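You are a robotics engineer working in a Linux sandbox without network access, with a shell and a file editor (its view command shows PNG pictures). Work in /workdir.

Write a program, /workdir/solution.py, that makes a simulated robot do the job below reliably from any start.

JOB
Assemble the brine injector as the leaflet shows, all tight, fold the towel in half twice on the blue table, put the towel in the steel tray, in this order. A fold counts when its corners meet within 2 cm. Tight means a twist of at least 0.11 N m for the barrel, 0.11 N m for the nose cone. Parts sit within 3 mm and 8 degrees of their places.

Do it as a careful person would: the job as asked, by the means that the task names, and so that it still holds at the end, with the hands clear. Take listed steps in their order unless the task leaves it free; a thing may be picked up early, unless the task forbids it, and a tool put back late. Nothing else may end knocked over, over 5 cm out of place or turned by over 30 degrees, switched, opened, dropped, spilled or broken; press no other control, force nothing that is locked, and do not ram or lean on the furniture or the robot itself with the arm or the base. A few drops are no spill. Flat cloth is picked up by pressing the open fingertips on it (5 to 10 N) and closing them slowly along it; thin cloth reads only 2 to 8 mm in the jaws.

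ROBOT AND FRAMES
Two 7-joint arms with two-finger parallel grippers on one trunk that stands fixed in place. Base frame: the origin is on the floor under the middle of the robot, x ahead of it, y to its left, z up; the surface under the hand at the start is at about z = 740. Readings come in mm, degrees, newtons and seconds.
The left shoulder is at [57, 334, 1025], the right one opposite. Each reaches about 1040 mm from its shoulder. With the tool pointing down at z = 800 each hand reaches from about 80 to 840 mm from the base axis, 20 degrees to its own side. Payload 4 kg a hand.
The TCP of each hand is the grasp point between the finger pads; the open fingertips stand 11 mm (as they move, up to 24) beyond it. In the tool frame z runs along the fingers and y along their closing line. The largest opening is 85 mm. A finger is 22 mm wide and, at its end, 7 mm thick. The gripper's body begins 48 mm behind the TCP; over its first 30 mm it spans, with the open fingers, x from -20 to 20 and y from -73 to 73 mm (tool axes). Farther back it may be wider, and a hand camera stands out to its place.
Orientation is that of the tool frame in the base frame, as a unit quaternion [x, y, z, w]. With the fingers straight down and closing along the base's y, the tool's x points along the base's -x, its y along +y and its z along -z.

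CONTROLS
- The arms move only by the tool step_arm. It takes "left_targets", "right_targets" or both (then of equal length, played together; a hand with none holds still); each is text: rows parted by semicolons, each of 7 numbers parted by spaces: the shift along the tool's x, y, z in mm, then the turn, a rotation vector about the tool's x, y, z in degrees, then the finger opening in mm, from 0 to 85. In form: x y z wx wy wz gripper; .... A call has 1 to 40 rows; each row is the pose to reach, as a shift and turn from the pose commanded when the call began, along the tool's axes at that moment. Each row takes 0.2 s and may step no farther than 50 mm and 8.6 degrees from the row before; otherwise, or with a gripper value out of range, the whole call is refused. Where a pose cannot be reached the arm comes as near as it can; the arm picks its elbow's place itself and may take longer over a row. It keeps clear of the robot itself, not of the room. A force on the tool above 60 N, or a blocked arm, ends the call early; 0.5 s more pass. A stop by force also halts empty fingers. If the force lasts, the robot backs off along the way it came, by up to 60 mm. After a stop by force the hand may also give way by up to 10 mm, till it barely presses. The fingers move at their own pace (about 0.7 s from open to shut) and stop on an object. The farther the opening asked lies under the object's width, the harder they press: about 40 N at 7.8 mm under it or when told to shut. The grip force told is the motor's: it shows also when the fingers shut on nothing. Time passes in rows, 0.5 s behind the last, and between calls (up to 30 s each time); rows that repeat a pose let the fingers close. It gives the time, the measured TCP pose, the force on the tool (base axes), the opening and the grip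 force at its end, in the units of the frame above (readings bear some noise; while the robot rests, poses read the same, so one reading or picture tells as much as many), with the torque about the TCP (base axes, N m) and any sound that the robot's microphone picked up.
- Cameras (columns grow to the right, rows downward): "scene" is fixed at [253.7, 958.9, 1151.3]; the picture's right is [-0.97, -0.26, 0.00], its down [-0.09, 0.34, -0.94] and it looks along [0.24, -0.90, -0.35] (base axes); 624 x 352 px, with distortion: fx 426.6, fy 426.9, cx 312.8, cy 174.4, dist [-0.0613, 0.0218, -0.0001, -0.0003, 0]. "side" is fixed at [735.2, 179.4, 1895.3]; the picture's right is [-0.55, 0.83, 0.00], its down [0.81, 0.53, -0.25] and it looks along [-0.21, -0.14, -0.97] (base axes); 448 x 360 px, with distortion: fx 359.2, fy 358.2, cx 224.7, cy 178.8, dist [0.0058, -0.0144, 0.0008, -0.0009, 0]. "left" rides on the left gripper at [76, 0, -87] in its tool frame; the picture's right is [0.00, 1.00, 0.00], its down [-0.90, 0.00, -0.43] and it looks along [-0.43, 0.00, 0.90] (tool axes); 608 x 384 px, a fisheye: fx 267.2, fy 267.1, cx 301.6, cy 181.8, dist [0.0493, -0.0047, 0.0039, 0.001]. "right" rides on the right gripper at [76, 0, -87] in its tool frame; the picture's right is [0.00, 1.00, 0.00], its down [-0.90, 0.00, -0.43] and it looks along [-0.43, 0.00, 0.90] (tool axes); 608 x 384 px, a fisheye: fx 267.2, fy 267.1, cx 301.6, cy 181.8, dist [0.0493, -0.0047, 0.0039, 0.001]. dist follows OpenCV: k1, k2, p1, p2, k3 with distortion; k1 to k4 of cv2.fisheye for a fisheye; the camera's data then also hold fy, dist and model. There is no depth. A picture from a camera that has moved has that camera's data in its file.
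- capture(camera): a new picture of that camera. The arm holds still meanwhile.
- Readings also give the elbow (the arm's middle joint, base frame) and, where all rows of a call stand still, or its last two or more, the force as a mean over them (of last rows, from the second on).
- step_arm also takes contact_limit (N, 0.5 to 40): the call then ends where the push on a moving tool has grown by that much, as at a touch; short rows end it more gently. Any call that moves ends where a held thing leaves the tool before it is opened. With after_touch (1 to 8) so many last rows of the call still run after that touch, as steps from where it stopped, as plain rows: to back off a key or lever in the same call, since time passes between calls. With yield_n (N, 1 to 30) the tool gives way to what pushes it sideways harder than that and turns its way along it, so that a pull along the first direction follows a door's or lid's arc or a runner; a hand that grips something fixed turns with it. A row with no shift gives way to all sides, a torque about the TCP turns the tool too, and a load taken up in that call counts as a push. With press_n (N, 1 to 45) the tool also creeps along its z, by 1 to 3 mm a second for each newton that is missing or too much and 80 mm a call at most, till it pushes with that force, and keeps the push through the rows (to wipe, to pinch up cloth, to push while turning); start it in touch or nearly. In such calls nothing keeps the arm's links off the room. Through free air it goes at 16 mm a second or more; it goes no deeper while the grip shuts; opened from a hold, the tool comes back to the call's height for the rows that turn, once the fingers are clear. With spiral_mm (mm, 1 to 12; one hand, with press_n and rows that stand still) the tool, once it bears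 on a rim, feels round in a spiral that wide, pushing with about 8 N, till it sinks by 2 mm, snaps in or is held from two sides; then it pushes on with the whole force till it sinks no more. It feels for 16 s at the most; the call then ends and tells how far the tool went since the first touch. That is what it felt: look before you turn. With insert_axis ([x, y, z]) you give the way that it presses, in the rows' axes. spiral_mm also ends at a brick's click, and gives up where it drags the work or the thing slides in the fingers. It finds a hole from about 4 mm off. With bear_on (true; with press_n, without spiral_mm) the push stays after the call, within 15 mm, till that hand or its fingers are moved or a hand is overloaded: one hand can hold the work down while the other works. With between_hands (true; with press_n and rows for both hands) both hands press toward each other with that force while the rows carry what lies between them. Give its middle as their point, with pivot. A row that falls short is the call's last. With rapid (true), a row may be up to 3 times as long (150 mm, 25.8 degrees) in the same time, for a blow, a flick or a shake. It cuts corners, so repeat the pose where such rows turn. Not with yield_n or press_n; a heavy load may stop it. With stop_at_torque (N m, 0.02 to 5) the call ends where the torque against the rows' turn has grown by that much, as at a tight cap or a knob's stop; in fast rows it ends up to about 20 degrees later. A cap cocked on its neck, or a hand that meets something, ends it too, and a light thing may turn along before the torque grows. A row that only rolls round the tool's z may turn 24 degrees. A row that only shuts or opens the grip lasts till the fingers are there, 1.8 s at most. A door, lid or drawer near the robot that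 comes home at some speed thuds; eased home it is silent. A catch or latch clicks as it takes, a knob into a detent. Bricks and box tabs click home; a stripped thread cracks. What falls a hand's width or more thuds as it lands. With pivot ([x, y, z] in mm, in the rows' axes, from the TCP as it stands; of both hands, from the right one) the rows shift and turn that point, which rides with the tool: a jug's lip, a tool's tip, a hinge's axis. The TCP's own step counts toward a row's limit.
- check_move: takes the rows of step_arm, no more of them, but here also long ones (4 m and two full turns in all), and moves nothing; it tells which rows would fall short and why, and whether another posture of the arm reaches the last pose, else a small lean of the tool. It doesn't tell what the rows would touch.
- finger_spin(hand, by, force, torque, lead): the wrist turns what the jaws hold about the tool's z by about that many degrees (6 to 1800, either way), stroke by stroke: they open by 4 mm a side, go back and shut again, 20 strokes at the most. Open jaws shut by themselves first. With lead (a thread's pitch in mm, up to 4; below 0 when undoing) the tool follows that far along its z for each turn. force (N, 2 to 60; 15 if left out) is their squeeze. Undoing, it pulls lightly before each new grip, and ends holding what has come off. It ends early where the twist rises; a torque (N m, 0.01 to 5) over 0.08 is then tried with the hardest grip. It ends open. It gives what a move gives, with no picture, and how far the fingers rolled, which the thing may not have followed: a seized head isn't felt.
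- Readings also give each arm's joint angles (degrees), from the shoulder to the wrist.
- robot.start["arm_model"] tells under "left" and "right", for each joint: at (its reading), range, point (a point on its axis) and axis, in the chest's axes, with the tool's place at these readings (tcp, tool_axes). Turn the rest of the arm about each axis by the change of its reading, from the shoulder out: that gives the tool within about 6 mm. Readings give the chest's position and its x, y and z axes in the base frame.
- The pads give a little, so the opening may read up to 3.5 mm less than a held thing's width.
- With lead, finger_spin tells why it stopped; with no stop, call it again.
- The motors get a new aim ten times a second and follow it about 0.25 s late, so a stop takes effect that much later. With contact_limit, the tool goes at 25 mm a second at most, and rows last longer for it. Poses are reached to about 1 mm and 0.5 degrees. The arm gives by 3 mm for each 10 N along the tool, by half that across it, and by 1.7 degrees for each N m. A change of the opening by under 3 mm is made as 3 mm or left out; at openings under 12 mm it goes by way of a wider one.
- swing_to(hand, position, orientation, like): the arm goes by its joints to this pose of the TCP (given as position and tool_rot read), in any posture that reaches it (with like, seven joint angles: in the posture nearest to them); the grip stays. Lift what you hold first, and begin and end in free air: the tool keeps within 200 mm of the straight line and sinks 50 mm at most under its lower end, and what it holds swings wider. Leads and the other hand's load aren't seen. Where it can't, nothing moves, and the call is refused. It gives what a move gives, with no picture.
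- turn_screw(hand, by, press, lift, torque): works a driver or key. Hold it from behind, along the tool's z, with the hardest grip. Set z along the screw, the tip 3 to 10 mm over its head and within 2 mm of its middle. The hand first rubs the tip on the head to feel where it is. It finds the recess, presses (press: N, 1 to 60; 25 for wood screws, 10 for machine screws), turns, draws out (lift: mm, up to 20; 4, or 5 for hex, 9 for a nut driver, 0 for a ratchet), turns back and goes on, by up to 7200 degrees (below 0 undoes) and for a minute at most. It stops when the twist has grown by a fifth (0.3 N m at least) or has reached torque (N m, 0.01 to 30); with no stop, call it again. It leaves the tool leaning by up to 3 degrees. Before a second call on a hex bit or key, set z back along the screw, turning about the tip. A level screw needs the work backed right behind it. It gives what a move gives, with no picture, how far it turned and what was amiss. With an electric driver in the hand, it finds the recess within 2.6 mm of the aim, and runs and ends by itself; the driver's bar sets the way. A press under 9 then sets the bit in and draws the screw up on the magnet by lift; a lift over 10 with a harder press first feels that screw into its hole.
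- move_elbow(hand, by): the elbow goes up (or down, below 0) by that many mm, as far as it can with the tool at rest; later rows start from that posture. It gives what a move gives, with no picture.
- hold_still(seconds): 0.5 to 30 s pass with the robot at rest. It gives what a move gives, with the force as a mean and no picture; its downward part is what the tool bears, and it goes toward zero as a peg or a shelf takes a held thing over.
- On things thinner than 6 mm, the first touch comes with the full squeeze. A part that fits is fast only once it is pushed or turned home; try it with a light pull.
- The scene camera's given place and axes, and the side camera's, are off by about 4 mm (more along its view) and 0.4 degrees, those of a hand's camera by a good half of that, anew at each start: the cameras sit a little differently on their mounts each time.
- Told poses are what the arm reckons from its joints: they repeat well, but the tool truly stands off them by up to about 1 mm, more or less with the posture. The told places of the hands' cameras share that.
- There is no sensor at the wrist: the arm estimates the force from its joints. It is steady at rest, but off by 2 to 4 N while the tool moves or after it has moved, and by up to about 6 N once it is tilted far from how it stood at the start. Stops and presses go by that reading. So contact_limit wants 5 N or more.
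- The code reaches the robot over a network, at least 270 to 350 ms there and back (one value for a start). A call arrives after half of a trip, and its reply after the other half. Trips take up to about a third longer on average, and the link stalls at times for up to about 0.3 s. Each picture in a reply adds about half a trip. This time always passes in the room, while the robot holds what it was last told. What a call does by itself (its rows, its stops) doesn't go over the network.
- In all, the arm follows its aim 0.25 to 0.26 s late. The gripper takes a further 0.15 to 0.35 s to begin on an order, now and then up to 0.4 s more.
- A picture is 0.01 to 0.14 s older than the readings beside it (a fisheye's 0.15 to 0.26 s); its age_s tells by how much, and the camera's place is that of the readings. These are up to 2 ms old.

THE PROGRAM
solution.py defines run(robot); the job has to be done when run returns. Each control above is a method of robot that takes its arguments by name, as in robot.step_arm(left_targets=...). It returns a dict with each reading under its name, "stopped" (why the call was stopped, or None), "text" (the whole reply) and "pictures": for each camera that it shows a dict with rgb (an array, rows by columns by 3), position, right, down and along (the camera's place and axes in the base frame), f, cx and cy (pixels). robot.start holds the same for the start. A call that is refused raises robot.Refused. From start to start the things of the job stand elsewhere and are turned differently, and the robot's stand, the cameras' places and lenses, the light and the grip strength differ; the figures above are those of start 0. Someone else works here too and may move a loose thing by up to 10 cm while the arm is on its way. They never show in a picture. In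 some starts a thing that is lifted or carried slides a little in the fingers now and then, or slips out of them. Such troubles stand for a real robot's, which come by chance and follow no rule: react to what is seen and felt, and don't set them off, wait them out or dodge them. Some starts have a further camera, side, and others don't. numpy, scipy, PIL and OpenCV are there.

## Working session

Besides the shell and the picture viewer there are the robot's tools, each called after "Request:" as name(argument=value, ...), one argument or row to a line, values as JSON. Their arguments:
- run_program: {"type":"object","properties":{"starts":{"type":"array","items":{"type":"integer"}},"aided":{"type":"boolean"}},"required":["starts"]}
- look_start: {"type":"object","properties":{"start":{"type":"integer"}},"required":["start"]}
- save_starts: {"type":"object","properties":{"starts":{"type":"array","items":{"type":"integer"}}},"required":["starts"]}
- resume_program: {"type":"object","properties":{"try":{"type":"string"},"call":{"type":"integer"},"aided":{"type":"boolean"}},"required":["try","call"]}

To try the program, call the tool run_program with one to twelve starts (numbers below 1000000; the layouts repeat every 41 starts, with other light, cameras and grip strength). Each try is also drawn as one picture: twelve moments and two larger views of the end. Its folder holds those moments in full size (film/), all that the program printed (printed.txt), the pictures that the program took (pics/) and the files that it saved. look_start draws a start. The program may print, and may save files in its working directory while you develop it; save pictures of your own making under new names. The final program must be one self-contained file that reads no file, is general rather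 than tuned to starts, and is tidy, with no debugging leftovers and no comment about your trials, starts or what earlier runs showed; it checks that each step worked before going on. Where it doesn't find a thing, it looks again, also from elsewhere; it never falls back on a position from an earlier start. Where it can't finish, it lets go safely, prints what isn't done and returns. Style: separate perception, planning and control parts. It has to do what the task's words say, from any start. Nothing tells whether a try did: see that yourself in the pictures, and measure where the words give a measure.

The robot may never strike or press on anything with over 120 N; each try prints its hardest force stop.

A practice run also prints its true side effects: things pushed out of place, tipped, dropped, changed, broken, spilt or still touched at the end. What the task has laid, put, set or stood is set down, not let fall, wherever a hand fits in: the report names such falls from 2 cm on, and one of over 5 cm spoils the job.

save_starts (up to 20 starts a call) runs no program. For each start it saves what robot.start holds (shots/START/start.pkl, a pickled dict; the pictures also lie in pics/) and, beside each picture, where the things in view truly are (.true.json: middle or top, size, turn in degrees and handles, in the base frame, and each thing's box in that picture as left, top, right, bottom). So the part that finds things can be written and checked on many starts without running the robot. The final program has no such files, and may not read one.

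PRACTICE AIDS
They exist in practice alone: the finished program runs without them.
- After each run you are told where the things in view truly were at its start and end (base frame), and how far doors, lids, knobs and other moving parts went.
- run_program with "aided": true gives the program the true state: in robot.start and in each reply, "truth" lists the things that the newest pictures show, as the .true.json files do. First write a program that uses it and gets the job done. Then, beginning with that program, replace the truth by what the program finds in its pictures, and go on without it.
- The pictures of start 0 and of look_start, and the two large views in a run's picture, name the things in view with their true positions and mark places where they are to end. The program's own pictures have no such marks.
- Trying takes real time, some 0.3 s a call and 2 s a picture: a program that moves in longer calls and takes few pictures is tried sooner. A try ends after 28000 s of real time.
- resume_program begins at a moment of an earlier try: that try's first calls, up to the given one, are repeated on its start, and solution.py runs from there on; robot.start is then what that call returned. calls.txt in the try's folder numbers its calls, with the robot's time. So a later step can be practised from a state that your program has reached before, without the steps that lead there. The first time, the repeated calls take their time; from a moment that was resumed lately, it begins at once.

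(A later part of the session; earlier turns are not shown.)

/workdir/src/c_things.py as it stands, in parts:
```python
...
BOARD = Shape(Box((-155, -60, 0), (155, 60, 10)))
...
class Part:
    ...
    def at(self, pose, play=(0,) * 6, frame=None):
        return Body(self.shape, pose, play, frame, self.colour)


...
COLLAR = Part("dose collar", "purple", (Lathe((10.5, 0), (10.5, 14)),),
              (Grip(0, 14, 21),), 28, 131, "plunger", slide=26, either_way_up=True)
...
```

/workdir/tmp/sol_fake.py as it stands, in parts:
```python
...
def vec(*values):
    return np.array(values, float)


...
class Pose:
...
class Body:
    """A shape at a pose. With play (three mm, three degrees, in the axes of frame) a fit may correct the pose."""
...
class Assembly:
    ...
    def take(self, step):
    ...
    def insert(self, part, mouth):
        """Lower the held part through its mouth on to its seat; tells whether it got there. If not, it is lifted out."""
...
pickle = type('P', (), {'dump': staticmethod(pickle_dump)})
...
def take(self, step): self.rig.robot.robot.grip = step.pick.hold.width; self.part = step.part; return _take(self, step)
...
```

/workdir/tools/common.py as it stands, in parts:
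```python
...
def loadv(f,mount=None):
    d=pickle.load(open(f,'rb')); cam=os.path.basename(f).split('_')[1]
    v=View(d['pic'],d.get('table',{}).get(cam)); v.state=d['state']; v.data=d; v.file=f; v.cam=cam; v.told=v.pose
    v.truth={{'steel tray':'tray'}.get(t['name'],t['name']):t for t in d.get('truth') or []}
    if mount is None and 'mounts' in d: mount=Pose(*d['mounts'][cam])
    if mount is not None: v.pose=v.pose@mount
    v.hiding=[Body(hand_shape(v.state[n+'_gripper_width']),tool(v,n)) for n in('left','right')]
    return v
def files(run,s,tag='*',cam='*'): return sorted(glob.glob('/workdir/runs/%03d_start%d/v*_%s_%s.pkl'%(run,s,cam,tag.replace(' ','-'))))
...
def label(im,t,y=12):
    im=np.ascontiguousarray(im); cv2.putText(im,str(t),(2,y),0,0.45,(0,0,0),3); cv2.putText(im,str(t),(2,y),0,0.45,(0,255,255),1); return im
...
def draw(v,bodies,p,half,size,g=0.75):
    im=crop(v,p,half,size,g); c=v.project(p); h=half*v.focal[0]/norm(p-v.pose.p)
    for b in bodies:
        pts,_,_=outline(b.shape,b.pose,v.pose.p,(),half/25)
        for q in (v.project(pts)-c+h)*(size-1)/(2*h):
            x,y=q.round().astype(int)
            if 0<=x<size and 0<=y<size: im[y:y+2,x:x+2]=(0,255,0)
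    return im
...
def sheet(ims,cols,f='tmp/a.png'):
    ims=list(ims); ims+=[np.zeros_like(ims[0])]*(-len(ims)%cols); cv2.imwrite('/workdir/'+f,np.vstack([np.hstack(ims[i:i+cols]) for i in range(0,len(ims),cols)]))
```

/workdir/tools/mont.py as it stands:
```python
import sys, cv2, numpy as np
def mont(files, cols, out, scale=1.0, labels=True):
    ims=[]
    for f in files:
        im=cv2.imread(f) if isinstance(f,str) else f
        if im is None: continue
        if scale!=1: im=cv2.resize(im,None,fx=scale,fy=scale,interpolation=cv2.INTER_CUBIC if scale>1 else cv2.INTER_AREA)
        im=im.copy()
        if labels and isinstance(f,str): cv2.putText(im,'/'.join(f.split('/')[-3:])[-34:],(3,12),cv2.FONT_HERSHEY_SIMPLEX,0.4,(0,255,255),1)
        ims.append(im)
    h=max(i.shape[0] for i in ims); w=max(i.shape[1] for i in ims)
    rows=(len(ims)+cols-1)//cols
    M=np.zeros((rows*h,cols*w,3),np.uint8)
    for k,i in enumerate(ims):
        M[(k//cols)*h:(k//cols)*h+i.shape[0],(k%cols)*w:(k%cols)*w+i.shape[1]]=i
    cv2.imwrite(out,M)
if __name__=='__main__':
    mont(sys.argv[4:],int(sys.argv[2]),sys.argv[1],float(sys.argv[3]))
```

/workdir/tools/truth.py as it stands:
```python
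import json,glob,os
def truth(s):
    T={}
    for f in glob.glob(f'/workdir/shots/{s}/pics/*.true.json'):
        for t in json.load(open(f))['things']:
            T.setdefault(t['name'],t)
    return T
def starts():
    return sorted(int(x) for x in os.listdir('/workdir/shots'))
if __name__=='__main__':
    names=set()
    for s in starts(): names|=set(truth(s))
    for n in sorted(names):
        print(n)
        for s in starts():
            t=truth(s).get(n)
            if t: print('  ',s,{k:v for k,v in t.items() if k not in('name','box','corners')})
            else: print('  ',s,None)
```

```bash
cd /workdir && cat exp/dbg.py exp/e8.py exp/e11.py exp/which.py; cat tools/tl.sh tools/lv.sh
```

```text
# ---- practice only ----
import pickle, time, traceback
np.set_printoptions(precision=1, suppress=True, linewidth=170)
LOG = open('log.txt', 'w')
TRUTH = {}
COUNT = [0]
TAG = ['']
PART = {p.name: p for p in PARTS}
def log(*a): print(*a, file=LOG, flush=True)
def take_truth(r):
    for t in r.get('truth') or []:
        TRUTH[{'steel tray': 'tray'}.get(t['name'], t['name'])] = t
class Spy:
    def __init__(self, robot):
        self.robot, self.start, self.Refused = robot, robot.start, robot.Refused
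        self.last = robot.start; self.n = 0; self.rig = None
        take_truth(robot.start)
        pickle.dump(robot.start, open('start.pkl', 'wb'))
    def __getattr__(self, name):
        def call(**kw):
            t0 = self.last.get('t', 0)
            try:
                r = getattr(self.robot, name)(**kw)
            except self.robot.Refused as e:
                log('REFUSED', name, {k: v for k, v in kw.items() if 'targets' not in k}, e); raise
            self.n += 1
            take_truth(r)
            if name == 'capture' and kw['camera'] == 'scene': pass
            elif name == 'capture':
                COUNT[0] += 1
                state = {k: v for k, v in self.last.items() if k not in ('pictures', 'text', 'truth', 'arm_model')}
                extra = {}
                if self.rig:
                    extra = dict(things={k: (b.pose.p, b.pose.R) for k, b in self.rig.things.items()},
                                 mounts={a.name: (a.mount.p, a.mount.R) for a in self.rig.arms},
                                 loads={a.name: a.load and (a.load.pose.p, a.load.pose.R) for a in self.rig.arms},
                                 table=dict(self.rig.table_colours))
                f = 'v%03d_%s_%s.pkl' % (COUNT[0], kw['camera'], TAG[0].replace(' ', '-'))
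                pickle.dump({'pic': r['pictures'][kw['camera']], 'state': state, 'truth': r.get('truth'), **extra}, open(f, 'wb'))
                log('  #%d %s' % (self.n, f))
            elif name == 'check_move':
                if 'every row is in reach' not in r['text']: log('  #%d check' % self.n, r['text'][:300])
            elif 'left_position' in r:
                dq = max(np.abs(np.array(r[h + '_joint angles']) - self.last[h + '_joint angles']).max() for h in ('left', 'right'))
                self.last = r
                hands = [h for h in ('left', 'right') if kw.get('hand') == h or h + '_targets' in kw] or ['left']
                text = [l for l in r['text'].split('\n') if l and not l.startswith(('t:', 'left_', 'right_', 'chest', 'truth')) and 'joints allow a turn' not in l]
                opts = {k: v for k, v in kw.items() if 'targets' not in k and k not in ('hand', 'position', 'orientation', 'like')}
                log('  #%d %s t=%.1f' % (self.n, name, r['t']), *['%s %s F%s w%.1f' % (h[0], np.array(r[h + '_position']), np.array(r[h + '_ft_force']), r[h + '_gripper_width']) for h in hands],
                    opts or '', 'rows %d' % (1 + [v for k, v in kw.items() if 'targets' in k][0].count(';')) if name == 'step_arm' else '', 'q%d' % dq, ' '.join(text)[:400], ('dq %.0f' % np.abs(np.array(r[kw['hand'] + '_joint angles']) - kw['like']).max()) if 'like' in kw else '')
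            return r
        return call
def true_body(name):
    t = TRUTH[name]; shape = PART[name].shape
    yaw = t['yaw'] + (90 if name in ('plunger', 'winged cap') else 0)
    R = turn(Z, yaw) @ turn(Y, t['tilt'])
    p = resting(PART[name], t['centre'], R, max(740, t['foot_top_z'][0])); q = Pose(np.array(t['centre']) - R @ shape.middle, R)
    return PART[name].at(p if abs(p.p[2] - q.p[2]) < 1.1 else q)
def tb(n):
    t = TRUTH[n]; return 'truth %s t%d y%d z%s' % (t['centre'], t['tilt'], t['yaw'], t['foot_top_z'])
def tw():
    t = TRUTH['towel']; c = np.array(t['own_corners'])
    return 'own %s open %s top %s' % ((c - [0, 0, 740]).astype(int).tolist(), t['lies_open'], t['top_z'] - 740), 'gaps', sorted(int(norm(a - b)) for a, b in itertools.combinations(c, 2)), {k: v for k, v in t.items() if k not in ('name', 'centre', 'corners', 'own_corners', 'lies_open', 'top_z', 'box')} or ''
def safe(f, *a):
    try: return f(*a)
    except Exception as e: return '-'
def wrap_method(owner, name, before=None, after=None):
    old = owner[name] if isinstance(owner, dict) else getattr(owner, name)
    def new(*a, **k):
        try: before and before(*a, **k)
        except Exception: log('SPYERR', traceback.format_exc())
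        t0 = time.process_time()
        r = old(*a, **k); CPU[0] = time.process_time() - t0
        try: after and after(r, *a, **k)
        except Exception: log('SPYERR', traceback.format_exc())
        return r
    if isinstance(owner, dict): owner[name] = new
    else: setattr(owner, name, new)
CPU = [0]
def tag(t): TAG[0] = t
def spy_all(rig):
    G = globals(); now = lambda: 't=%.0f' % rig.reply['t']
    real_print = print
    G['print'] = lambda *a, **k: real_print(*a, **k) if k else (real_print(*a), log('PRINT', *a))
    wrap_method(Scout, 'survey', lambda s: tag('survey'), lambda r, s: [log('SURVEY', now(), n, b.middle, b.axis, safe(tb, n)) for n, b in s.things.items() if n in PART or n == 'stand'])
    wrap_method(G, 'search', None, lambda r, p, *a: log('SEARCH', p.name, r[0] and r[0].middle, '%.2f' % r[1], 'cpu %.1f' % CPU[0], safe(tb, p.name)))
    wrap_method(G, 'find_furniture', None, lambda r, v: log('FURN', [(n, b.pose.p[:2].round().tolist(), round(float(s), 2)) for n, (b, s) in r.items()]))
    wrap_method(G, 'find_tray', None, lambda r, v: log('TRAY', r[0].pose.p, '%.0f %.2f' % (bearing(r[0].pose.R[:, 0]), r[1]), TRUTH.get('tray', {}).get('top')))
    wrap_method(Scout, 'hunt', lambda s, p, spot: (tag(p.name + ' hunt'), log('HUNT', p.name, spot, safe(tb, p.name))))
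    wrap_method(Assembly, 'persist', lambda s, p, aim: (tag(p.name + ' look'), log('=====', p.name, aim, now())))
    wrap_method(G, 'plan_step', None, lambda r, *a: log('STEP', 'cpu %.1f' % CPU[0], r and ' '.join(map(str, (r.arm.name, r.part.name, r.kind, r.pick.hold.slant, 'hold', r.pick.hold.tool.p, 'costs', np.array([r.pick.hold.cost, r.pick.cost, r.place.cost]), 'open', r.pick.opening, r.place.opening, 'pick z', r.pick.tool.R[:, 2], 'place z', r.place.tool.R[:, 2])))))
    scores = []
    wrap_method(G, 'recognise', None, lambda r, *a: scores.append(r[1]))
    wrap_method(G, 'match', None, lambda r, e, b, reaches: len(reaches) == 1 and log('SEEN', e[0].part.name, b.middle, b.axis, 'scores %.2f %.2f' % (scores[-1], r), safe(tb, e[0].part.name)))
    wrap_method(Assembly, 'take', lambda s, step: tag(step.part.name + ' take'), lambda r, s, step: log('TAKEN', 'width %.1f' % step.arm.width))
    wrap_method(Assembly, 'line_up', lambda s, p, place: tag(p.name + ' align'), lambda r, s, p, place: log('MOUTH', r and r.p))
    wrap_method(StandViews, 'held', None, lambda r, s, pose, tool: log('HELD', s.part.name, r.middle, r.axis, 'change', (tool.inverse() @ r.middle) - (tool.inverse() @ (pose @ s.part.shape.middle)), rotvec(tool.R.T @ r.pose.R @ pose.R.T @ tool.R), 'off', s.mouth() - r.pose.p, 'known', [round(getattr(k, 'support', -1), 2) for k in s.known], 'cpu %.1f' % CPU[0], safe(tb, s.part.name)))
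    wrap_method(Assembly, 'bring', None, lambda r, s, *a: log('   bottom', (s.hand.pose @ s.hand.load.pose).p - TABLE_Z * Z, 'TOUCH' * bool(r)))
    wrap_method(Assembly, 'insert', lambda s, p, m: tag(p.name + ' insert'), lambda r, s, p, m: log('INSERT', r, (s.hand.pose @ s.hand.load.pose).p - TABLE_Z * Z))
    wrap_method(Assembly, 'press', None, lambda r, s, c: log('PRESSED', 'clicks', rig.clicks - c, s.hand.load and s.held_pose().p - TABLE_Z * Z))
    wrap_method(Assembly, 'press_down', lambda s, p, *a: (tag(p.name + ' pressdown'), log('PRESS DOWN')))
    wrap_method(Assembly, 'feel_for_way', lambda s, p, m: log('CAUGHT'), lambda r, s, p, m: log('FELT', r and r.p - m.p))
    wrap_method(Scout, 'mind_board', None, lambda r, *a: r or log('BOARD MOVED'))
    wrap_method(Assembly, 'spin', None, lambda r, s, *a: log('SPIN', r, {k: v for k, v in rig.reply.items() if not k.startswith(('left', 'right', 'chest', 'truth', 'text', 'pic'))}))
    wrap_method(Assembly, 'check', lambda s, p, seat: tag(p.name + ' done'))
    wrap_method(StandViews, 'seated', None, lambda r, s, pose: log('SEATED', s.part.name, r[0].pose.p - TABLE_Z * Z, 'rise %.1f' % (r[0].pose.p[2] - pose.p[2]), 'sup %.2f' % r[1], safe(tb, s.part.name)))
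    def looked(o, s):
        log('LOOK', now(), 'folds', len(s.folds), 'area %.2f' % (o.area / 101500), 'rect %.0f %.0f %.2f' % o.rectangle()[1:], 'weaves', [(len(w.cells), w.last.astype(int).tolist(), w.hems.round(1).tolist()) for w in o.weaves[:2]], *safe(tw))
    wrap_method(TowelWork, 'inspect', lambda s: tag('inspect%d' % len(s.folds)), looked)
    def planned(r, *a):
        option, courses = r; tag('pre')
        if courses and len(option.stages) > 4: log('PLAN', '%.1fs' % CPU[0], 'optcost %.1f' % option.cost, 'fold', np.array(option.folded), 'span %.0f' % norm(option.stages[2][0].point - option.stages[2][-1].point), 'drop %.0f' % (option.stages[4][0].point[2] - 752), 'lean %.0f' % option.stages[4][0].lean, 'front %.0f way %.0f' % (bearing(front_of(option.stages[0])), bearing(front_of(option.stages[-1]))), [(c.arm.name, round(float(c.cost), 1), c.poses[1].p.round().tolist(), round(angle_between(c.poses[1].R[:, 2], -Z))) for c in courses])
    wrap_method(G, 'plan_handling', None, planned)
    def drawn(r, s, courses, stages, step):
        log('DRAW', stages.start, r, [c.arm.width for c in courses])
        if HANG and len(courses[0].poses) > 6 and (stages.start == 3 and courses[0].poses[5].p[2] < 950 or stages.start == 5 and s.folds):
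            tag('hang%d' % len(s.folds)); rig.robot.capture(camera='scene'); log('HANG', *safe(tw))
            if s.folds: rig.look(courses[0].arm)
    wrap_method(TowelWork, 'draw', None, drawn)
    wrap_method(Outline, 'likeness_near', None, lambda r, *a: log('LIKE', r))
HANG = False
def begin(robot):
    robot = Spy(robot); rig = robot.rig = Rig(robot); spy_all(rig)
    return rig, Scout(rig)
def guarded(rig, *jobs):
    for job in jobs:
        try: job()
        except Exception: log('FAIL', traceback.format_exc()); print('FAIL', traceback.format_exc().splitlines()[-1]); rig.let_go()
    log('END t=%.0f cpu %.0f' % (rig.reply['t'], time.process_time()))
def towel_only(rig, scout):
    far = scout.overview()
    rig.things['injector'] = Body(Shape(Lathe((22, 70), (22, 240)), Box((-8, -40, 70), (8, 40, 85)), Lathe((8, 12), (8, 52), at=(-52, 0))), rig.things['stand'].pose)
    rig.things.update({n: true_body(n) for n in PART if n in TRUTH})
    rig.things['towel'] = find_towel(far[2:], rig.things) or scout.hunt_towel()
    TowelWork(rig, scout).run()
def assembly_only(rig, scout):
    scout.survey(); Assembly(rig, scout).run()
def run(robot):
    rig, scout = begin(robot)
    guarded(rig, lambda: assembly_only(rig, scout), lambda: TowelWork(rig, scout).run())
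class TimeUp(BaseException): pass
def cap_time(rig, limit):
    old = Rig.call
    def call(self, *a, **k):
        if self.reply['t'] > limit: raise TimeUp()
        return old(self, *a, **k)
    Rig.call = call
VARIANTS = {2: (80, 10, 20, 80, 10, 20, 80), 5: (70, 10, 0, 66, 10, 0, 32), 7: (85, 14, 20, 80, 10, -15, 80), 12: (80, 7, 0, 80, 7, 0, 80),
            16: (70, 14, 20, 66, 14, 20, 32), 19: (85, 10, 0, 85, 10, 20, 32), 4: (80, 10, 20, 80, 10, 0, 80), 8: (60, 10, 20, 56, 10, 20, 80)}
def run(robot):
    global HANG
    rig, scout = begin(robot); s = which_start(); log('START', s, time.time())
    try:
        if s in VARIANTS:
            HANG = True; cap_time(rig, 540); v = VARIANTS[s]; log('VARIANT', v)
            SWEEPS[1:] = v[0], v[3]; TowelWork.PRESSES[1:] = v[1], v[4]; LEANS[1:] = v[2], v[5]; TowelWork.RELEASES[2] = v[6]
            guarded(rig, lambda: towel_only(rig, scout))
        else:
            cap_time(rig, 1130)
            guarded(rig, lambda: assembly_only(rig, scout))
    except TimeUp:
        log('TIMEUP'); print('time up')
TOWELS = {0: [558, -160], 1: [441, -77], 2: [525, -96], 3: [508, -124], 4: [514, -7], 5: [469, -171], 6: [629, -112], 7: [587, 17], 8: [558, -32], 9: [654, -173], 10: [586, -155], 11: [508, -136], 12: [354, -110], 13: [429, -192], 14: [529, -79], 15: [514, -150], 16: [489, -43], 17: [616, -53], 18: [565, -27], 19: [556, 18], 20: [570, -230], 21: [587, 26], 22: [564, -115], 23: [586, -26], 24: [429, -35], 25: [523, -40], 26: [619, -87], 27: [555, -135], 28: [601, -41], 29: [627, -79], 30: [490, -103], 31: [479, -34], 32: [568, -129], 33: [473, -88], 34: [471, -139], 35: [548, -78], 36: [526, -14], 37: [518, 9], 38: [522, -133], 39: [470, -129], 40: [559, -154]}
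def which_start(): return min(TOWELS, key=lambda k: norm(np.array(TOWELS[k]) - TRUTH["towel"]["centre"][:2])) if "towel" in TRUTH else -1
#!/bin/bash
# tl.sh RUN START... : one line for each handling of the towel
R=$1; shift
for s in "$@"; do echo "== $s"; python - "$R" "$s" <<'PY'
import sys,re
out=''
for l in open(f'/workdir/runs/{sys.argv[1]}_start{sys.argv[2]}/log.txt'):
    l=l.strip()
    if l.startswith('LOOK'):
        print(out); m=re.match(r'LOOK t=(\d+) folds (\d) area (\S+) rect (.*?) weaves \[(.*?)\] own.*open (\S+) top (\S+) gaps (\[.*?\])',l)
        out='t%s f%s a%s r%s %s o%s g%s'%(m[1],m[2],m[3],m[4],re.sub(r'[\[\] ]','',m[5].split('), (')[0]),m[6],m[8].replace(' ','') if m[2]!='0' else '') if m else l[:100]
    elif l.startswith('PLAN'): out+=' | '+re.sub(r"\[\('.*",'',re.sub(r'PLAN \S+ optcost|fold \[\] ','',l)).replace('  ',' ')+'/'.join(x[0]+p for x,p in re.findall(r"\('(\w+)'.*?\], (\d+)\)",l))
    elif l.startswith('DRAW'): a=l.split(' ',3); out+=' '+a[2][0]+a[3].replace(' ','')
    elif l.startswith(('PRINT','VARIANT','FAIL')): out+=' ## '+l[:80]
print(out)
PY
done
#!/bin/bash
# lv.sh run start [from-regex] [to-regex]: compact log
f=$(printf 'runs/%03d_start%d/log.txt' $1 $2)
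sed -n "/${3:-.}/,/${4:-ZZZZ}/p" /workdir/$f | sed -E "s/(left|right) joints allow a turn about the tool's z of: \[[^]]*\]//g; s/: the force on the tool changed by as much as was asked; the commanded pose now lies on the row's line, as far along as the tool got/ TOUCH/; s/step_arm //; s/\{'contact_limit': ([0-9.]+)\}/cl\1/; s/ +/ /g"
```

```bash
cd /workdir && tools/lv.sh 13 31 "===== dose collar" | cut -c1-260 | head -60
```

```text
===== dose collar seat t=173
STEP cpu 6.9 left dose collar aside (0, 55) hold [-19.9 0. 12.4] costs [ 2.3 1.6 30.3] open 34.0 34.0 pick z [-0.2 -0.5 -0.8] place z [-0.4 -0.4 -0.8]
 #78 t=187.2 l [675.4 311.6 820.4] F[-1. 0.3 1.3] w24.4 rows 20 q125 
 #79 v016_left_dose-collar-look.pkl
 #81 t=191.0 l [686.4 328.2 807.4] F[ 1.2 -0.1 1. ] w33.6 rows 9 q40 
 #82 v017_left_dose-collar-look.pkl
SEEN dose collar [673.9 297.9 750.3] [ 0.4 0.9 -0.1] scores 0.90 0.92 truth [673.0, 297.0, 750.0] t90 y-25 z[736.0, 763.0]
 #83 t=193.1 l [687.5 328.7 806. ] F[ 0.8 -0.7 0.7] w33.6 rows 1 q6 
 #84 t=195.6 l [678. 308.1 775.7] F[ 1.5 -1.6 1.8] w33.6 cl8 rows 8 q10 
 #85 t=197.9 l [678. 305.7 774.9] F[ 0.8 -1.2 0.9] w33.6 cl6.0 rows 6 q0 stopped in row 6 (left hand) TOUCH 
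 #86 t=199.0 l [678.2 306. 774.9] F[ 0.7 -1.3 0.4] w33.6 rows 1 q0 
 #87 t=201.1 l [689.8 332.1 809.6] F[ 1.4 -0.5 0.7] w33.6 rows 6 q16 
PRINT At the dose collar: the hand got no hold of the dose collar
STEP cpu 7.0 left dose collar aside (0, -70) hold [19.7 0. 7.2] costs [ 2.5 1.2 30.5] open 34.0 34.0 pick z [-0.2 -0.4 -0.9] place z [-0.2 0.2 -0.9]
 #89 t=212.3 l [645.4 322.4 811.7] F[ 0.1 -1. 0.9] w33.6 rows 13 q87 
 #90 v018_left_dose-collar-take.pkl
 #92 t=217.7 l [681.7 314.8 810.6] F[ 0.9 -0.7 0.1] w33.6 rows 17 q87 
 #93 v019_left_dose-collar-take.pkl
SEEN dose collar [673.3 298.3 750.5] [0.4 0.9 0. ] scores 0.78 0.66 truth [673.0, 297.0, 750.0] t90 y-25 z[736.0, 763.0]
 #94 t=219.9 l [679.1 313.1 812.4] F[ 0.8 -0.6 0.5] w33.6 rows 1 q4 
 #95 t=222.4 l [674.7 301.3 777.4] F[ 0.1 -0.6 0.7] w33.6 cl8 rows 8 q4 
 #96 t=224.7 l [674.3 299.8 775.3] F[-0.8 -1.8 2.5] w33.6 cl6.0 rows 6 q0 stopped in row 6 (left hand) TOUCH 
 #97 t=225.8 l [674.6 300. 775.3] F[-0.2 -2. 2. ] w33.6 rows 1 q0 
 #98 t=227.8 l [680.8 314.6 817.6] F[-0.2 -1.7 1.2] w33.6 rows 6 q6 
PRINT At the dose collar: the hand got no hold of the dose collar
STEP cpu 6.6 left dose collar aside (0, 55) hold [-19.9 0. 12.4] costs [ 2.3 1.3 30.3] open 34.0 34.0 pick z [-0.2 -0.5 -0.8] place z [-0.4 -0.4 -0.8]
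 #100 t=240.8 l [675.4 311.5 821.5] F[-0.2 0.4 0.1] w33.6 rows 24 q138 
 #101 v020_left_dose-collar-take.pkl
 #103 t=244.4 l [686.2 326.8 806.5] F[ 1. -1. 1.3] w33.6 rows 8 q40 
 #104 v021_left_dose-collar-take.pkl
SEEN dose collar [674. 298.3 750.3] [ 0.4 0.9 -0. ] scores 0.88 0.82 truth [673.0, 297.0, 750.0] t90 y-25 z[736.0, 763.0]
 #105 t=247.9 l [678.4 308.3 777.2] F[0.7 0.5 1.3] w33.6 cl8 rows 8 q9 
 #106 t=250.0 l [677.1 305. 775.1] F[1.7 1.9 5.4] w33.6 cl6.0 rows 6 q1 
 #107 t=251.1 l [677.1 305. 775.1] F[1.8 2. 5.3] w33.6 rows 1 q0 
 #108 t=253.1 l [686.8 326.5 807.3] F[ 0.4 -2. 0.6] w33.6 rows 6 q9 
PRINT At the dose collar: the hand got no hold of the dose collar
STEP cpu 6.9 left dose collar aside (0, -70) hold [20.6 0. 7.1] costs [ 2.6 1. 30.2] open 34.0 34.0 pick z [-0.1 -0.3 -0.9] place z [-0.2 0.2 -0.9]
 #110 t=264.7 l [645.7 321.2 812.6] F[ 0.1 -1.2 0. ] w33.6 rows 15 q78 
 #111 v022_left_dose-collar-take.pkl
 #113 t=270.1 l [679.8 312.2 813.1] F[ 0.1 0.9 -0.1] w33.6 rows 17 q91 
 #114 v023_left_dose-collar-take.pkl
SEEN dose collar [673.3 298.5 750.5] [ 0.4 0.9 -0. ] scores 0.79 0.68 truth [673.0, 297.0, 750.0] t90 y-25 z[736.0, 763.0]
 #115 t=273.7 l [674.7 300.7 778.2] F[ 0.3 -0.8 1.7] w33.6 cl8 rows 8 q4 
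 #116 t=275.8 l [674.3 299.2 775.3] F[-0.3 -0.8 5.5] w33.6 cl6.0 rows 6 q0 
 #117 t=276.9 l [674.4 299.2 775.2] F[-0.4 -0.7 5.8] w33.6 rows 1 q0 
 #118 t=278.9 l [680.2 312.6 813.9] F[ 1.2 -0.7 0.2] w33.6 rows 6 q5 
PRINT At the dose collar: the hand got no hold of the dose collar
STEP cpu 6.8 left dose collar aside (0, 55) hold [-19.9 0. 12.4] costs [ 2.3 1.7 30.3] open 34.0 34.0 pick z [-0.2 -0.5 -0.8] place z [-0.4 -0.4 -0.8]
 #120 t=292.2 l [675.6 310.7 821.1] F[-1.1 0.3 0.4] w33.6 rows 24 q136 
 #121 v024_left_dose-collar-take.pkl
 #123 t=295.8 l [686.1 327.2 807.4] F[ 1. -1. 0.4] w33.6 rows 8 q41 
 #124 v025_left_dose-collar-take.pkl
SEEN dose collar [674.2 298.3 750.5] [ 0.4 0.9 -0. ] scores 0.86 0.82 truth [673.0, 297.0, 750.0] t90 y-25 z[736.0, 763.0]
 #125 t=299.4 l [678.2 307. 776.6] F[ 2. -0.9 1.7] w33.6 cl8 rows 8 q9 
 #126 t=301.6 l [677.6 305.8 775.3] F[ 1. -0.3 1.4] w33.6 cl6.0 rows 6 q1 stopped in row 6 (left hand) TOUCH 
 #127 t=302.6 l [677.9 305.7 775.3] F[ 1.4 -0.4 0.5] w33.6 rows 1 q0 
 #128 t=304.7 l [688.5 329.2 811.7] F[ 1.8 0. -0.5] w33.6 rows 6 q10 
PRINT At the dose collar: the hand got no hold of the dose collar
STEP cpu 7.5 left dose collar aside (0, 55) hold [-19.9 0. 12.4] costs [ 2.3 1.4 30.3] open 34.0 34.0 pick z [-0.2 -0.5 -0.8] place z [-0.4 -0.4 -0.8]
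 #130 t=315.5 l [676. 312.2 821.6] F[ 0.6 -0.8 0.2] w33.6 rows 8 q42 
```

```bash
cd /workdir && cat src/h_plan2.py
```

```text
# ---------------------------------------------------------------------------
# Planning: how to hold a part
# ---------------------------------------------------------------------------

@dataclasses.dataclass(eq=False)
class Hold:
    tool: Pose  # in the part's frame
    width: float
    slant: tuple  # (azimuth, tilt) of the fingers against the part's axis
    backoff: float  # how far the open hand draws back till it is clear of the part
    cost: float


@dataclasses.dataclass
class Access:
    """The hand at a part, where it takes it up or lets it go."""

    hold: Hold
    part: Pose
    opening: float
    lift: float
    cost: float
    joints: np.ndarray = None  # rows: at the part, drawn back, lifted
    lean: tuple = (0, 0, 0)  # of the hand once it is drawn back

    @property
    def tool(self):
        return self.part @ self.hold.tool

    @property
    def back(self):
        return (self.tool @ Pose(-self.hold.backoff * Z)).turned(from_rotvec(self.lean))

    @property
    def over(self):
        return self.tool.shifted(self.lift * Z)

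    @property
    def stops(self):
        return list(zip((self.tool, self.back, self.over), self.joints))


def shortfall(value, enough):
    """From 1 at nothing to 0 at enough."""
    return np.maximum(1 - value / enough, 0) ** 2


@functools.cache
def holds_of(part):
    """The ways in which the pads get a fair hold of a part."""
    holds = {}
    tilts = (0, 12, 24, 35, 45, 55, 70, 90, 110, 135)[:8 if part in (COLLAR, SPRING) else 10]
    for grip in part.grips:
        tip, line = fingertip(grip.width), lattice([0], [grip.wing], spaced(grip.low, grip.high, 0.5))
        spots = lattice(np.linspace(grip.high, grip.low, 5), (0, -7, 7), (2, 3.5, 5, 8, 12, 18))
        for slant in itertools.product(grip.azimuths, {sign * tilt for tilt in tilts for sign in (1, -1)}):
            R = down(*slant)
            for height, aside, depth in spots:
                tool = Pose(vec(0, grip.wing, height) - R @ vec(aside, 0, tip - depth), R)
                local = tool.inverse() @ line
                touched = local[(np.abs(local[:, 0]) < 10) & (local[:, 2] < tip - 1) & (local[:, 2] > tip - 35)]
                key = (grip, slant, *np.rint(tool.p @ R / min(1.5, (grip.high - grip.low) / 7)))
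                if len(touched) < 7 or key in holds:
                    continue
                x, _, z = touched.mean(0)
                cost = (3 * shortfall(len(touched) / 2, 12) + shortfall(len(touched) / 2, 26) + (x / 8) ** 2
                        + 8 * shortfall(tip - local[np.abs(local[:, 0]) < 10, 2].min(), 6) + max(tip - z - 16, 0) / 4
                        + abs(slant[1]) / 40 + grip.cost)
                backoff = np.clip(tip - (tool.inverse() @ part.shape.vertices)[:, 2].min() + 25, 45, 95)
                holds[key] = Hold(tool, grip.width, slant, backoff, cost)
        for key in [key for key in holds if key[0] is grip]:
            balls = placed_at(hand_balls(grip.width + 2), [holds[key].tool])[0]
            if (part.shape.distance(balls[:, :3]) - balls[:, 3] * np.where(balls[:, 3] > 5, 1.15, 1)).min() < 0.5:
                del holds[key]
    return list(holds.values())


def end_holds_of(part):
    """Holds from end to end, which are good only for putting a lying part elsewhere."""
    length, R = part.shape.height, down(0, 90) @ turn(Z, 90)
    return [Hold(Pose(part.shape.middle - R @ vec(aside, 0, fingertip(length) - depth), R), length, (), 55, 8 - depth / 2 + abs(aside) / 4)
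            for aside in range(-8, 9, 2) for depth in (2, 4) if length < 72]


def presses_of(part):
    """The lowest edge of the shut fingers on a part's top. The needle goes between them, and they bear on its hub."""
    width, top = (7.0, 19.5) if part is NEEDLE else (0.0, part.shape.height)
    slants = [(down(0, tilt), tilt) for tilt in (0, 12, -12, 24, -24, 35, -35, 55, -55)]
    return [Hold(Pose(top * Z - R @ vec(-11 * np.sign(R[2, 0]), 0, fingertip(width)), R), width, (0, tilt), 45, abs(tilt) / 12)
            for R, tilt in slants]


def likenesses(part, pose, either_way=True):
    """The poses in which a part looks the same; the first has its y level."""
    if part.wings:
        return [pose @ Pose(np.zeros(3), turn(Z, spin)) for spin in (0, 180)]
    poses = [pose] + [upended(part, pose)] * (part.either_way_up and either_way and not part.ends_known)
    return [one @ Pose(np.zeros(3), turn(Z, bearing(one.R[2]) + spin)) for one in poses for spin in range(0, 360, 15)]


class Station:
    """One end of a transfer: the poses a part may have there, and how far it is lifted from them."""

    def __init__(self, planner, arm, part, poses, lift=40.0, costs=0.0):
        self.planner, self.arm, self.part, self.poses, self.lift = planner, arm, part, poses, lift
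        self.costs = np.zeros(len(poses)) + costs
        self.p, self.R = np.array([pose.p for pose in poses]), np.array([pose.R for pose in poses])
        self.guesses = {}

    def guess(self, holds):
        """For each hold and pose a first guess of the cost, from the arm's reach and the table alone."""
        fresh = {hold.slant: hold for hold in sorted(holds, key=lambda hold: -hold.cost) if hold.slant not in self.guesses}
        for slant, hold in fresh.items():
            tools = [pose @ hold.tool for pose in self.poses]
            spans = np.array([norm(t.p - self.arm.kinematics.hand * t.R[:, 2] - self.arm.kinematics.shoulder) for t in tools])
            usable = np.flatnonzero((spans < 760) & (self.R[:, 2] @ hold.tool.R[:, 2] < 0.3))
            cost = np.full(len(tools), np.inf)
            if len(usable):
                cost[usable] = np.minimum(self.arm.kinematics.postures([tools[i] for i in usable])[1].min(1), 8)
            self.guesses[slant] = cost + self.costs + self.skew(self.R @ hold.tool.R)
        lowest = [self.p[:, 2] + ((hold.tool @ hand_balls(hold.width)[:, :3]) @ self.R[:, 2].T - hand_balls(hold.width)[:, 3:]).min(0)
                  for hold in holds]
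        return np.where(np.array(lowest) > TABLE_Z + 1, [self.guesses[hold.slant] for hold in holds], np.inf)

    @staticmethod
    def skew(R):
        """What it costs that the fingers don't close on a level line."""
        return (R[:, 2, 1] / 0.25) ** 2

    def crowding(self, opening, p, R, shifts):
        """What it costs that the hand comes near things, at these poses and shifted from them."""
        balls = hand_balls(opening) + np.outer(hand_balls(opening)[:, 3] > 20, (0, 0, 0, 7))
        balls = np.concatenate([placed(balls, p + shift, R) for shift in shifts], 1)
        things = self.planner.things
        plate, forks = (Body(shape, things["stand"].pose) for shape in (PLATE, FORKS))
        levels = gaps(balls, [things["table"], things["board"], plate], 6).min(1)
        others = gaps(balls, [forks, *self.planner.obstacles("table", "board", "stand", "towel", self.part.name)], 8).min(1)
        towel = gaps(balls, [things["towel"]], 10).min(1)
        cost = 2 * shortfall(levels, 6) + 4 * shortfall(others, 8) + np.minimum(1 - towel / 10, 2)
        return np.where((levels > 1) & (others > 1.2), cost, np.inf)

    def best(self, hold, guesses):
        """The cheapest access with this hold, or None."""
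        rows = np.argsort(guesses)[:min(np.isfinite(guesses).sum(), 48)]
        p, R = self.p[rows] + self.R[rows] @ hold.tool.p, self.R[rows] @ hold.tool.R
        cost = self.crowding(hold.width, p, R, [rise * Z for rise in (0, min(15, self.lift), self.lift / 2, self.lift)])
        rows, p, R, cost = (values[np.isfinite(cost)] for values in (rows, p, R, cost))
        if not len(rows):
            return None
        back = [-way * R[:, :, 2] for way in (0, 10, 22, hold.backoff)]
        openings = np.minimum(hold.width + vec(13, 6), 85)
        spread = np.array([self.crowding(opening, p, R, back) + extra for opening, extra in zip(openings, (0, 1.5))])
        cost = cost + spread.min(0) + self.skew(R)
        for i in np.argsort(cost + guesses[rows])[:4]:
            access = Access(hold, self.poses[rows[i]], openings[spread[:, i].argmin()], self.lift, cost[i] + self.costs[rows[i]])
            if np.isfinite(cost[i]):
                access.joints, strain = self.planner.posture(self.arm, [access.tool, access.back, access.over])
                if np.isfinite(strain):
                    return dataclasses.replace(access, cost=access.cost + strain)
        return None


def plan_transfer(holds, stations, patience=40):
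    """The cheapest accesses to the stations that share one hold, or None."""
    guesses = [station.guess(holds) for station in stations]
    bounds = np.array([hold.cost for hold in holds]) + sum(guess.min(1) for guess in guesses)
    best, least = None, np.inf
    for i in np.argsort(bounds):
        patience -= best is not None
        if bounds[i] >= least - 0.2 or not patience:
            break
        accesses = []
        for station, guess in zip(stations, guesses):
            if None not in accesses:
                accesses.append(station.best(holds[i], guess[i]))
        cost = np.inf if None in accesses else holds[i].cost + sum(access.cost for access in accesses)
        if cost < least:
            best, least = accesses, cost
    return best, least


def matched(part, old, new):
    """Of the poses in which the part looks as at the new one, that nearest to the old."""
    if part.wings:
        return min(likenesses(part, new), key=lambda pose: old.gap(pose)[1])
    axis = new.R[:, 2] * (np.sign(new.R[:, 2] @ old.R[:, 2]) if part.either_way_up else 1)
    R = align(old.R[:, 2], axis) @ old.R
    return Pose(new @ part.shape.middle - R @ part.shape.middle, R)


def seat_pose(part, stand):
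    return stand.pose @ Pose(vec(part.place, 0, part.seat))


def seat_station(planner, arm, part):
    """The hand had best not look along the same line as its helper."""
    poses = likenesses(part, seat_pose(part, planner.things["stand"]).shifted(part.slide * Z), False)
    return Station(planner, arm, part, poses, part.depth + 35, [0.8 * pose.R[1, 0] ** 2 for pose in poses])


def threaded_by(part, pose, stand):
    """How far a part has got on to what takes it."""
    above = pose @ part.shape.middle - seat_pose(part, stand) @ part.shape.middle
    return max(part.entry - part.seat - above[2], 0) if norm(above[:2]) < 6 and above[2] > -4 else 0


def pick_station(planner, arm, part, pose):
    return Station(planner, arm, part, likenesses(part, pose), 40 + threaded_by(part, pose, planner.things["stand"]))


def plan_press(planner, arm, part, pose):
    """The access to a part that is to be pressed home from above, or None."""
    accesses, _ = plan_transfer(presses_of(part), [Station(planner, arm, part, likenesses(part, pose), 55 + 30 * (part is NEEDLE))])
    return accesses and accesses[0]


def plan_spin(planner, arm, part, pose):
    """The access from straight above to a part on its thread, or None. Leaning as it rises spares the arm's reach."""
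    hold = min((hold for hold in holds_of(part) if hold.slant == (0, 0) and abs(hold.tool.p[0]) < 1), key=lambda hold: hold.cost)
    lean = 7 * unit(np.cross(Z, arm.kinematics.shoulder - pose.p))
    accesses = [Access(hold, spun, hold.width + 16, 10, 0, lean=lean) for spun in likenesses(part, pose, False)]
    for access in accesses:
        access.joints, access.cost = planner.posture(arm, [access.tool, access.back, access.over])
    return min((access for access in accesses if access.joints is not None), key=lambda access: access.cost, default=None)


def free_spot(things, part):
    """A place on the table with room round it and in easy reach."""
    spots = things["stand"].pose @ lattice(range(-260, 61, 15), range(-230, 331, 15), [8])
    others = [body for name, body in things.items() if name not in ("table", "table top", part.name)]
    room = gaps(np.pad(spots, ((0, 0), (0, 1))), others, 150) - part.shape.extent
    rim = (TABLE_TOP.vertices.max(0) - np.abs(things["table top"].pose.inverse() @ spots))[:, :2].min(1) - part.shape.extent
    cost = 12 * shortfall(room, 65) + 12 * shortfall(rim, 55) + np.linalg.norm((spots - vec(490, 280, 0))[:, :2] / (90, 200), axis=1)
    return spots[cost.argmin()]


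def rest_station(planner, arm, part):
    """Ways to set a part down in a free place, at what it costs the first arm to get it from there on to its seat."""
    spot, seat, poses, costs = free_spot(planner.things, part), seat_station(planner, planner.arms[0], part), [], []
    lies = [(np.eye(3), 2.0 * (part.shape.height > 45))]
    lies += [(turn(Z, yaw) @ turn(Y, 90), 6.0 * part.wings) for yaw in range(0, 180 if part in (COLLAR, SPRING) else 360, 45)]
    for R, risk in lies:
        pick = pick_station(planner, seat.arm, part, resting(part, spot, R, TABLE_Z))
        poses += pick.poses
        costs += [risk + min(plan_transfer(holds_of(part), [pick, seat], 8)[1], 30)] * len(pick.poses)
    return Station(planner, arm, part, poses, costs=costs)


@dataclasses.dataclass
class Transfer:
    arm: Arm
    part: Part
    pick: Access
    place: Access
    kind: str  # "seat", "aside", or "push" with the fingers shut


def plan_push(planner, arm, part):
    """Pushing a part along with the shut fingers, out of a tight spot to where it can be taken, or None."""
    body, options = planner.things[part.name], []
    station, points = pick_station(planner, arm, part, body.pose), body.pose @ part.shape.samples(6)
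    shut, floor = Hold(Pose(np.zeros(3)), 0.0, (), 70, 0), level_under(body.middle, planner.things)
    for angle, length in itertools.product(range(0, 360, 30), (25, 42, 65, 90)):
        way = planner.things["stand"].pose.R @ heading(angle)
        track = np.pad(points + spaced(0, length, 6)[:, None, None] * way, ((0, 0), (0, 0), (0, 1)))
        rubbing = -gaps(track + (0, 0, 2, 0), planner.obstacles(part.name, "towel"), 0).min()
        behind = vec(*body.middle[:2], floor + 3.5) - (((body.middle - points) @ way).max() + 13) * way
        tools = [Pose(behind + aside * np.cross(Z, way), down(bearing(way) + yaw)) @ Pose(-fingertip(0) * Z)
                 for aside in range(-10, 11) for yaw in (90, 270)]
        shifts = [*np.outer((15, 40, 70), Z), *np.outer(spaced(0, length + 5, 7), way), (length + 5) * way + 40 * Z]
        costs = station.crowding(0.0, np.array([t.p for t in tools]), np.array([t.R for t in tools]), shifts)
        shift = length * way
        options += [(cost + rubbing + norm((t.p - behind)[:2]) / 5 + length / 20, t, shift) for cost, t in zip(costs, tools) if rubbing < 7]
    tried = []
    for cost, tool, shift in sorted(options, key=lambda option: option[0]):
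        joints, _ = planner.posture(arm, [tool, tool.shifted(70 * Z), tool.shifted(shift)]) if cost < np.inf else (None, 0)
        if joints is not None and not any(shift is other for other in tried):
            tried.append(shift)
            moved, hold = body.pose.shifted(shift), dataclasses.replace(shut, tool=body.pose.inverse() @ tool)
            if plan_transfer(holds_of(part) + end_holds_of(part), [pick_station(planner, arm, part, moved)], 1)[0]:
                return Transfer(arm, part, *(Access(hold, pose, 0.0, 70, cost, joints) for pose in (body.pose, moved)), "push")
    return None


def plan_step(planner, arm, part, loose, final):
    """The next transfer towards getting a part on to its seat (final) or just elsewhere, or None.

    It may be a detour by a free place, the removal of a loose neighbour that is in the way, or a push."""
    def pick(subject):
        return pick_station(planner, arm, subject, planner.things[subject.name].pose)

    def detour(subject):
        return plan_transfer(holds_of(subject) + end_holds_of(subject), [pick(subject), rest_station(planner, arm, subject)])

    def distance(other):
        return planner.things[other.name].distance(planner.things[part.name].pose @ part.shape.vertices).min()

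    direct, cost = plan_transfer(holds_of(part), [pick(part), seat_station(planner, arm, part)]) if final else (None, np.inf)
    aside, total = detour(part) if cost > 9 else (None, np.inf)
    if direct or aside:
        return Transfer(arm, part, *aside, "aside") if total + 2 < cost else Transfer(arm, part, *direct, "seat")
    for other in sorted((other for other in loose if other is not part and other.name in planner.things), key=distance):
        aside = distance(other) < 25 and detour(other)[0]
        if aside:
            return Transfer(arm, other, *aside, "aside")
    return plan_push(planner, arm, part)
```

```bash
cd /workdir && cat tools/common.py | head -120; grep -n "FURN\|BOARD" runs/013_start31/log.txt | head; python - <<'E'
import sys; sys.path.insert(0,'tools')
import pickle
d=pickle.load(open('runs/013_start31/v019_left_dose-collar-take.pkl','rb'))
for t in d['truth']:
    if 'board' in t['name'] or 'collar' in t['name']: print(t)
print(d['things']['board'])
E
```

```text
import sys,glob,pickle,json,os,time
sys.path.insert(0,'/workdir/src'); sys.path.insert(0,'/workdir/tools')
for _f in sorted(glob.glob('/workdir/src/*.py')): exec(compile(open(_f).read(),_f,'exec'))
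from mont import mont
from truth import truth,starts
np.set_printoptions(precision=2,suppress=True,linewidth=170)
I=Pose(np.zeros(3))
def tool(v,n): return Pose(v.state[n+'_position'],Rotation.from_quat(v.state[n+'_tool_rot']).as_matrix())
def loadv(f,mount=None):
    d=pickle.load(open(f,'rb')); cam=os.path.basename(f).split('_')[1]
    v=View(d['pic'],d.get('table',{}).get(cam)); v.state=d['state']; v.data=d; v.file=f; v.cam=cam; v.told=v.pose
    v.truth={{'steel tray':'tray'}.get(t['name'],t['name']):t for t in d.get('truth') or []}
    if mount is None and 'mounts' in d: mount=Pose(*d['mounts'][cam])
    if mount is not None: v.pose=v.pose@mount
    v.hiding=[Body(hand_shape(v.state[n+'_gripper_width']),tool(v,n)) for n in('left','right')]
    return v
def files(run,s,tag='*',cam='*'): return sorted(glob.glob('/workdir/runs/%03d_start%d/v*_%s_%s.pkl'%(run,s,cam,tag.replace(' ','-'))))
def runstarts(run): return sorted(int(d.split('start')[1]) for d in glob.glob('/workdir/runs/%03d_start*'%run))
def start_views(s,run=None):
    st=pickle.load(open(f'/workdir/shots/{s}/start.pkl' if run is None else '/workdir/runs/%03d_start%d/start.pkl'%(run,s),'rb'))
    class Rb: start=st
    rig=Rig(Rb)
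    return rig,[rig.view(a,st['pictures'][a.name]) for a in rig.arms]
def rectify(v,origin,ax,ay,w,h,s):
    gx,gy=np.meshgrid(np.arange(int(w*s))/s,np.arange(int(h*s))/s)
    P=origin+gx[...,None]*ax+gy[...,None]*ay
    uv=v.project(P).astype(np.float32)
    return cv2.remap(v.rgb,uv[...,0],uv[...,1],cv2.INTER_LANCZOS4)
def save(f,rgb): cv2.imwrite(f,np.ascontiguousarray(rgb[:,:,::-1]))
def grid(im,s,x0,y0,step=20):
    im=np.ascontiguousarray(im)
    for x in range(int(np.ceil(x0/step))*step,int(x0+im.shape[1]/s),step):
        cv2.line(im,(int((x-x0)*s),0),(int((x-x0)*s),im.shape[0]),(0,255,0),1); cv2.putText(im,str(x),(int((x-x0)*s)+2,10),0,0.4,(255,255,0))
    for y in range(int(np.ceil(y0/step))*step,int(y0+im.shape[0]/s),step):
        cv2.line(im,(0,int((y-y0)*s)),(im.shape[1],int((y-y0)*s)),(0,255,0),1); cv2.putText(im,str(y),(2,int((y-y0)*s)-2),0,0.4,(255,255,0))
    return im
def gam(im,g=0.6): return (255*(im/255.)**g).astype(np.uint8)
def label(im,t,y=12):
    im=np.ascontiguousarray(im); cv2.putText(im,str(t),(2,y),0,0.45,(0,0,0),3); cv2.putText(im,str(t),(2,y),0,0.45,(0,255,255),1); return im
def crop(v,p,half,size,g=0.75):
    """BGR crop round a 3D point, half = mm"""
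    c=v.project(p); h=half*v.focal[0]/norm(p-v.pose.p)
    gx,gy=np.meshgrid(*[np.linspace(-h,h,size)]*2)
    return np.ascontiguousarray(gam(cv2.remap(v.rgb,np.float32(gx+c[0]),np.float32(gy+c[1]),cv2.INTER_CUBIC),g)[:,:,::-1])
def draw(v,bodies,p,half,size,g=0.75):
    im=crop(v,p,half,size,g); c=v.project(p); h=half*v.focal[0]/norm(p-v.pose.p)
    for b in bodies:
        pts,_,_=outline(b.shape,b.pose,v.pose.p,(),half/25)
        for q in (v.project(pts)-c+h)*(size-1)/(2*h):
            x,y=q.round().astype(int)
            if 0<=x<size and 0<=y<size: im[y:y+2,x:x+2]=(0,255,0)
    return im
def overlay(s,scale=4,pad=14,size=None):
    pts=s.project(s.body.pose@s.local)
    if len(pts)==0: return np.zeros((50,50,3),np.uint8)
    lo=np.maximum(pts.min(0)-pad,0).astype(int); hi=(pts.max(0)+pad).astype(int)
    crop=gam(s.view.rgb,0.75)[lo[1]:hi[1],lo[0]:hi[0],::-1]
    if size: scale=size/max(crop.shape[:2])
    im=cv2.resize(crop,None,fx=scale,fy=scale,interpolation=cv2.INTER_CUBIC)
    for p,e,t in zip(pts,s.edges,s.trust):
        q=((p-lo+0.5)*scale-0.5).round().astype(int); cv2.circle(im,tuple(map(int,q)),1,(0,0,255),-1)
        if t>0.3: q=((e-lo+0.5)*scale-0.5).round().astype(int); cv2.circle(im,tuple(map(int,q)),1,(0,255,0),-1)
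    return im
def tune(build,d,free,reach=(4,3,2,1.5,1.5),verbose=True):
    """build(d) -> list of lists of sightings. Coordinate search on dims."""
    d=np.array(d,float)
    def cost(dd,r):
        num=den=0
        for S in build(dd):
            fit(S,(r,r))
            for s in S:
                e=s.linearise()[0]; num+=(s.trust*np.exp(-0.5*(e/(0.45*r))**2)).sum(); den+=len(e)
        return -num/den
    for r in reach:
        h=0.17*r
        for i in free:
            e=np.zeros(len(d)); e[i]=h
            a,b,c=cost(d-e,r),cost(d,r),cost(d+e,r)
            cur=a-2*b+c
            st=np.clip(0.5*(a-c)/cur,-1.5,1.5) if cur>1e-5 else (np.sign(a-c) if abs(a-c)>1e-3 else 0)
            d=d+st*e
        if verbose: print(r,d,round(cost(d,r),3),flush=True)
    return d
def true_body(t):
    shape=PART[t['name']].shape
    R=turn(Z,t['yaw']+(90 if t['name'] in('plunger','winged cap') else 0))@turn(Y,t['tilt'])
    p=resting(PART[t['name']],t['centre'],R,max(740,t['foot_top_z'][0])); q=Pose(np.array(t['centre'])-R@shape.middle,R)
    return PART[t['name']].at(p if abs(p.p[2]-q.p[2])<1.1 else q)
PART={p.name:p for p in PARTS}
def true_scene(s):
    T=truth(s); t=np.array(T['blue table']['top']); th={'table':TABLE}
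    th['table top']=Body(TABLE_TOP,Pose(t)); th['stand']=Body(STAND,Pose(t+[-50,245,0]))
    if 'drying board' in T: b=T['drying board']; th['board']=Body(BOARD,on_table(*b['centre'][:2],b['yaw']+90))
    if 'tray' in T: b=T['tray']; th['tray']=Body(TRAY,on_table(*b['top'][:2],b['yaw']))
    if 'leaflet' in T:
        l=T['leaflet']; R=turn(Z,wrap(l['yaw']+90,180)); th['leaflet']=Body(LEAFLET,Pose(vec(*l['centre'][:2],740)-R@vec(96,0,0),R@LEAFLET_LEAN))
    for n in PART:
        if n in T: th[n]=true_body(T[n])
    return th
def show_outline(o,c,half=200,size=390,truth=None):
    s=size/(2*half); im=np.ascontiguousarray(gam(rectify(o.view,vec(c[0]+half,c[1]+half,742),-Y,-X,2*half,2*half,s),0.8)[:size,:size,::-1])
    q=lambda p:(int((c[1]+half-p[1])*s),int((c[0]+half-p[0])*s))
    for i in range(0,len(o.points),3): cv2.circle(im,q(o.points[i]),1,(255,0,0) if o.free[i] else (0,0,0),-1)
    for w,col in zip(o.weaves,((0,200,0),(255,0,255),(0,200,255))):
        for p in w.points: cv2.circle(im,q(p),3,col,-1)
    if o.weaves:
        w=o.weaves[0]; f=w.frame(vec(0,0)); cv2.line(im,q(f[0]),q(f[0]+2*f[1]),(0,0,0),2); cv2.circle(im,q(f[0]),5,(0,0,0),2)
        label(im,'%dx%d c%d h%s'%(*w.last+1,len(w.cells),' '.join('%.1f'%h for h in w.hems.ravel())),size-6)
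    for k in truth or []: cv2.drawMarker(im,q(k),(0,0,0),0,8); cv2.putText(im,'%d'%(k[2]-740),(q(k)[0]+4,q(k)[1]-3),0,0.4,(0,0,0))
    return im
def sheet(ims,cols,f='tmp/a.png'):
    ims=list(ims); ims+=[np.zeros_like(ims[0])]*(-len(ims)%cols); cv2.imwrite('/workdir/'+f,np.vstack([np.hstack(ims[i:i+cols]) for i in range(0,len(ims),cols)]))
9:FURN [('table top', [680.0, -22.0], 0.78), ('board', [541.0, 372.0], 0.96), ('tray', [549.0, -392.0], 0.93), ('leaflet', [687.0, 20.0], 0.95), ('stand', [631.0, 222.0], 0.9)]
{'name': 'dose collar', 'centre': [673.0, 297.0, 750.0], 'size': [21.0, 21.0, 14.0], 'yaw': -25.0, 'tilt': 90, 'foot_top_z': [736.0, 763.0]}
{'name': 'drying board', 'centre': [540.0, 369.0, 755.0], 'size': [120.0, 310.0, 30.0], 'yaw': -90.0, 'tilt': 0, 'foot_top_z': [740.0, 770.0]}
(array([540.87262939, 372.31121118, 740.00000002]), array([[ 9.99986960e-01, -5.10677375e-03,  2.44669925e-10],
       [ 5.10677375e-03,  9.99986960e-01,  4.89455759e-10],
       [-2.47166275e-10, -4.88199903e-10,  1.00000000e+00]]))
```

```bash
cd /workdir && rm -f tmp/a.png && python - <<'E'
import sys; sys.path.insert(0,'tools')
from common import *
ims=[]
for f in files(13,31)[15:19]:
    v=loadv(f); th=v.data['things']
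    b=Body(BOARD,Pose(*th['board'])); c=COLLAR.at(Pose(*th['dose collar']))
    ims.append(label(draw(v,[b,c],vec(673,297,750),55,400),os.path.basename(f)))
sheet(ims,4)
E
```

```text
(no output)
```

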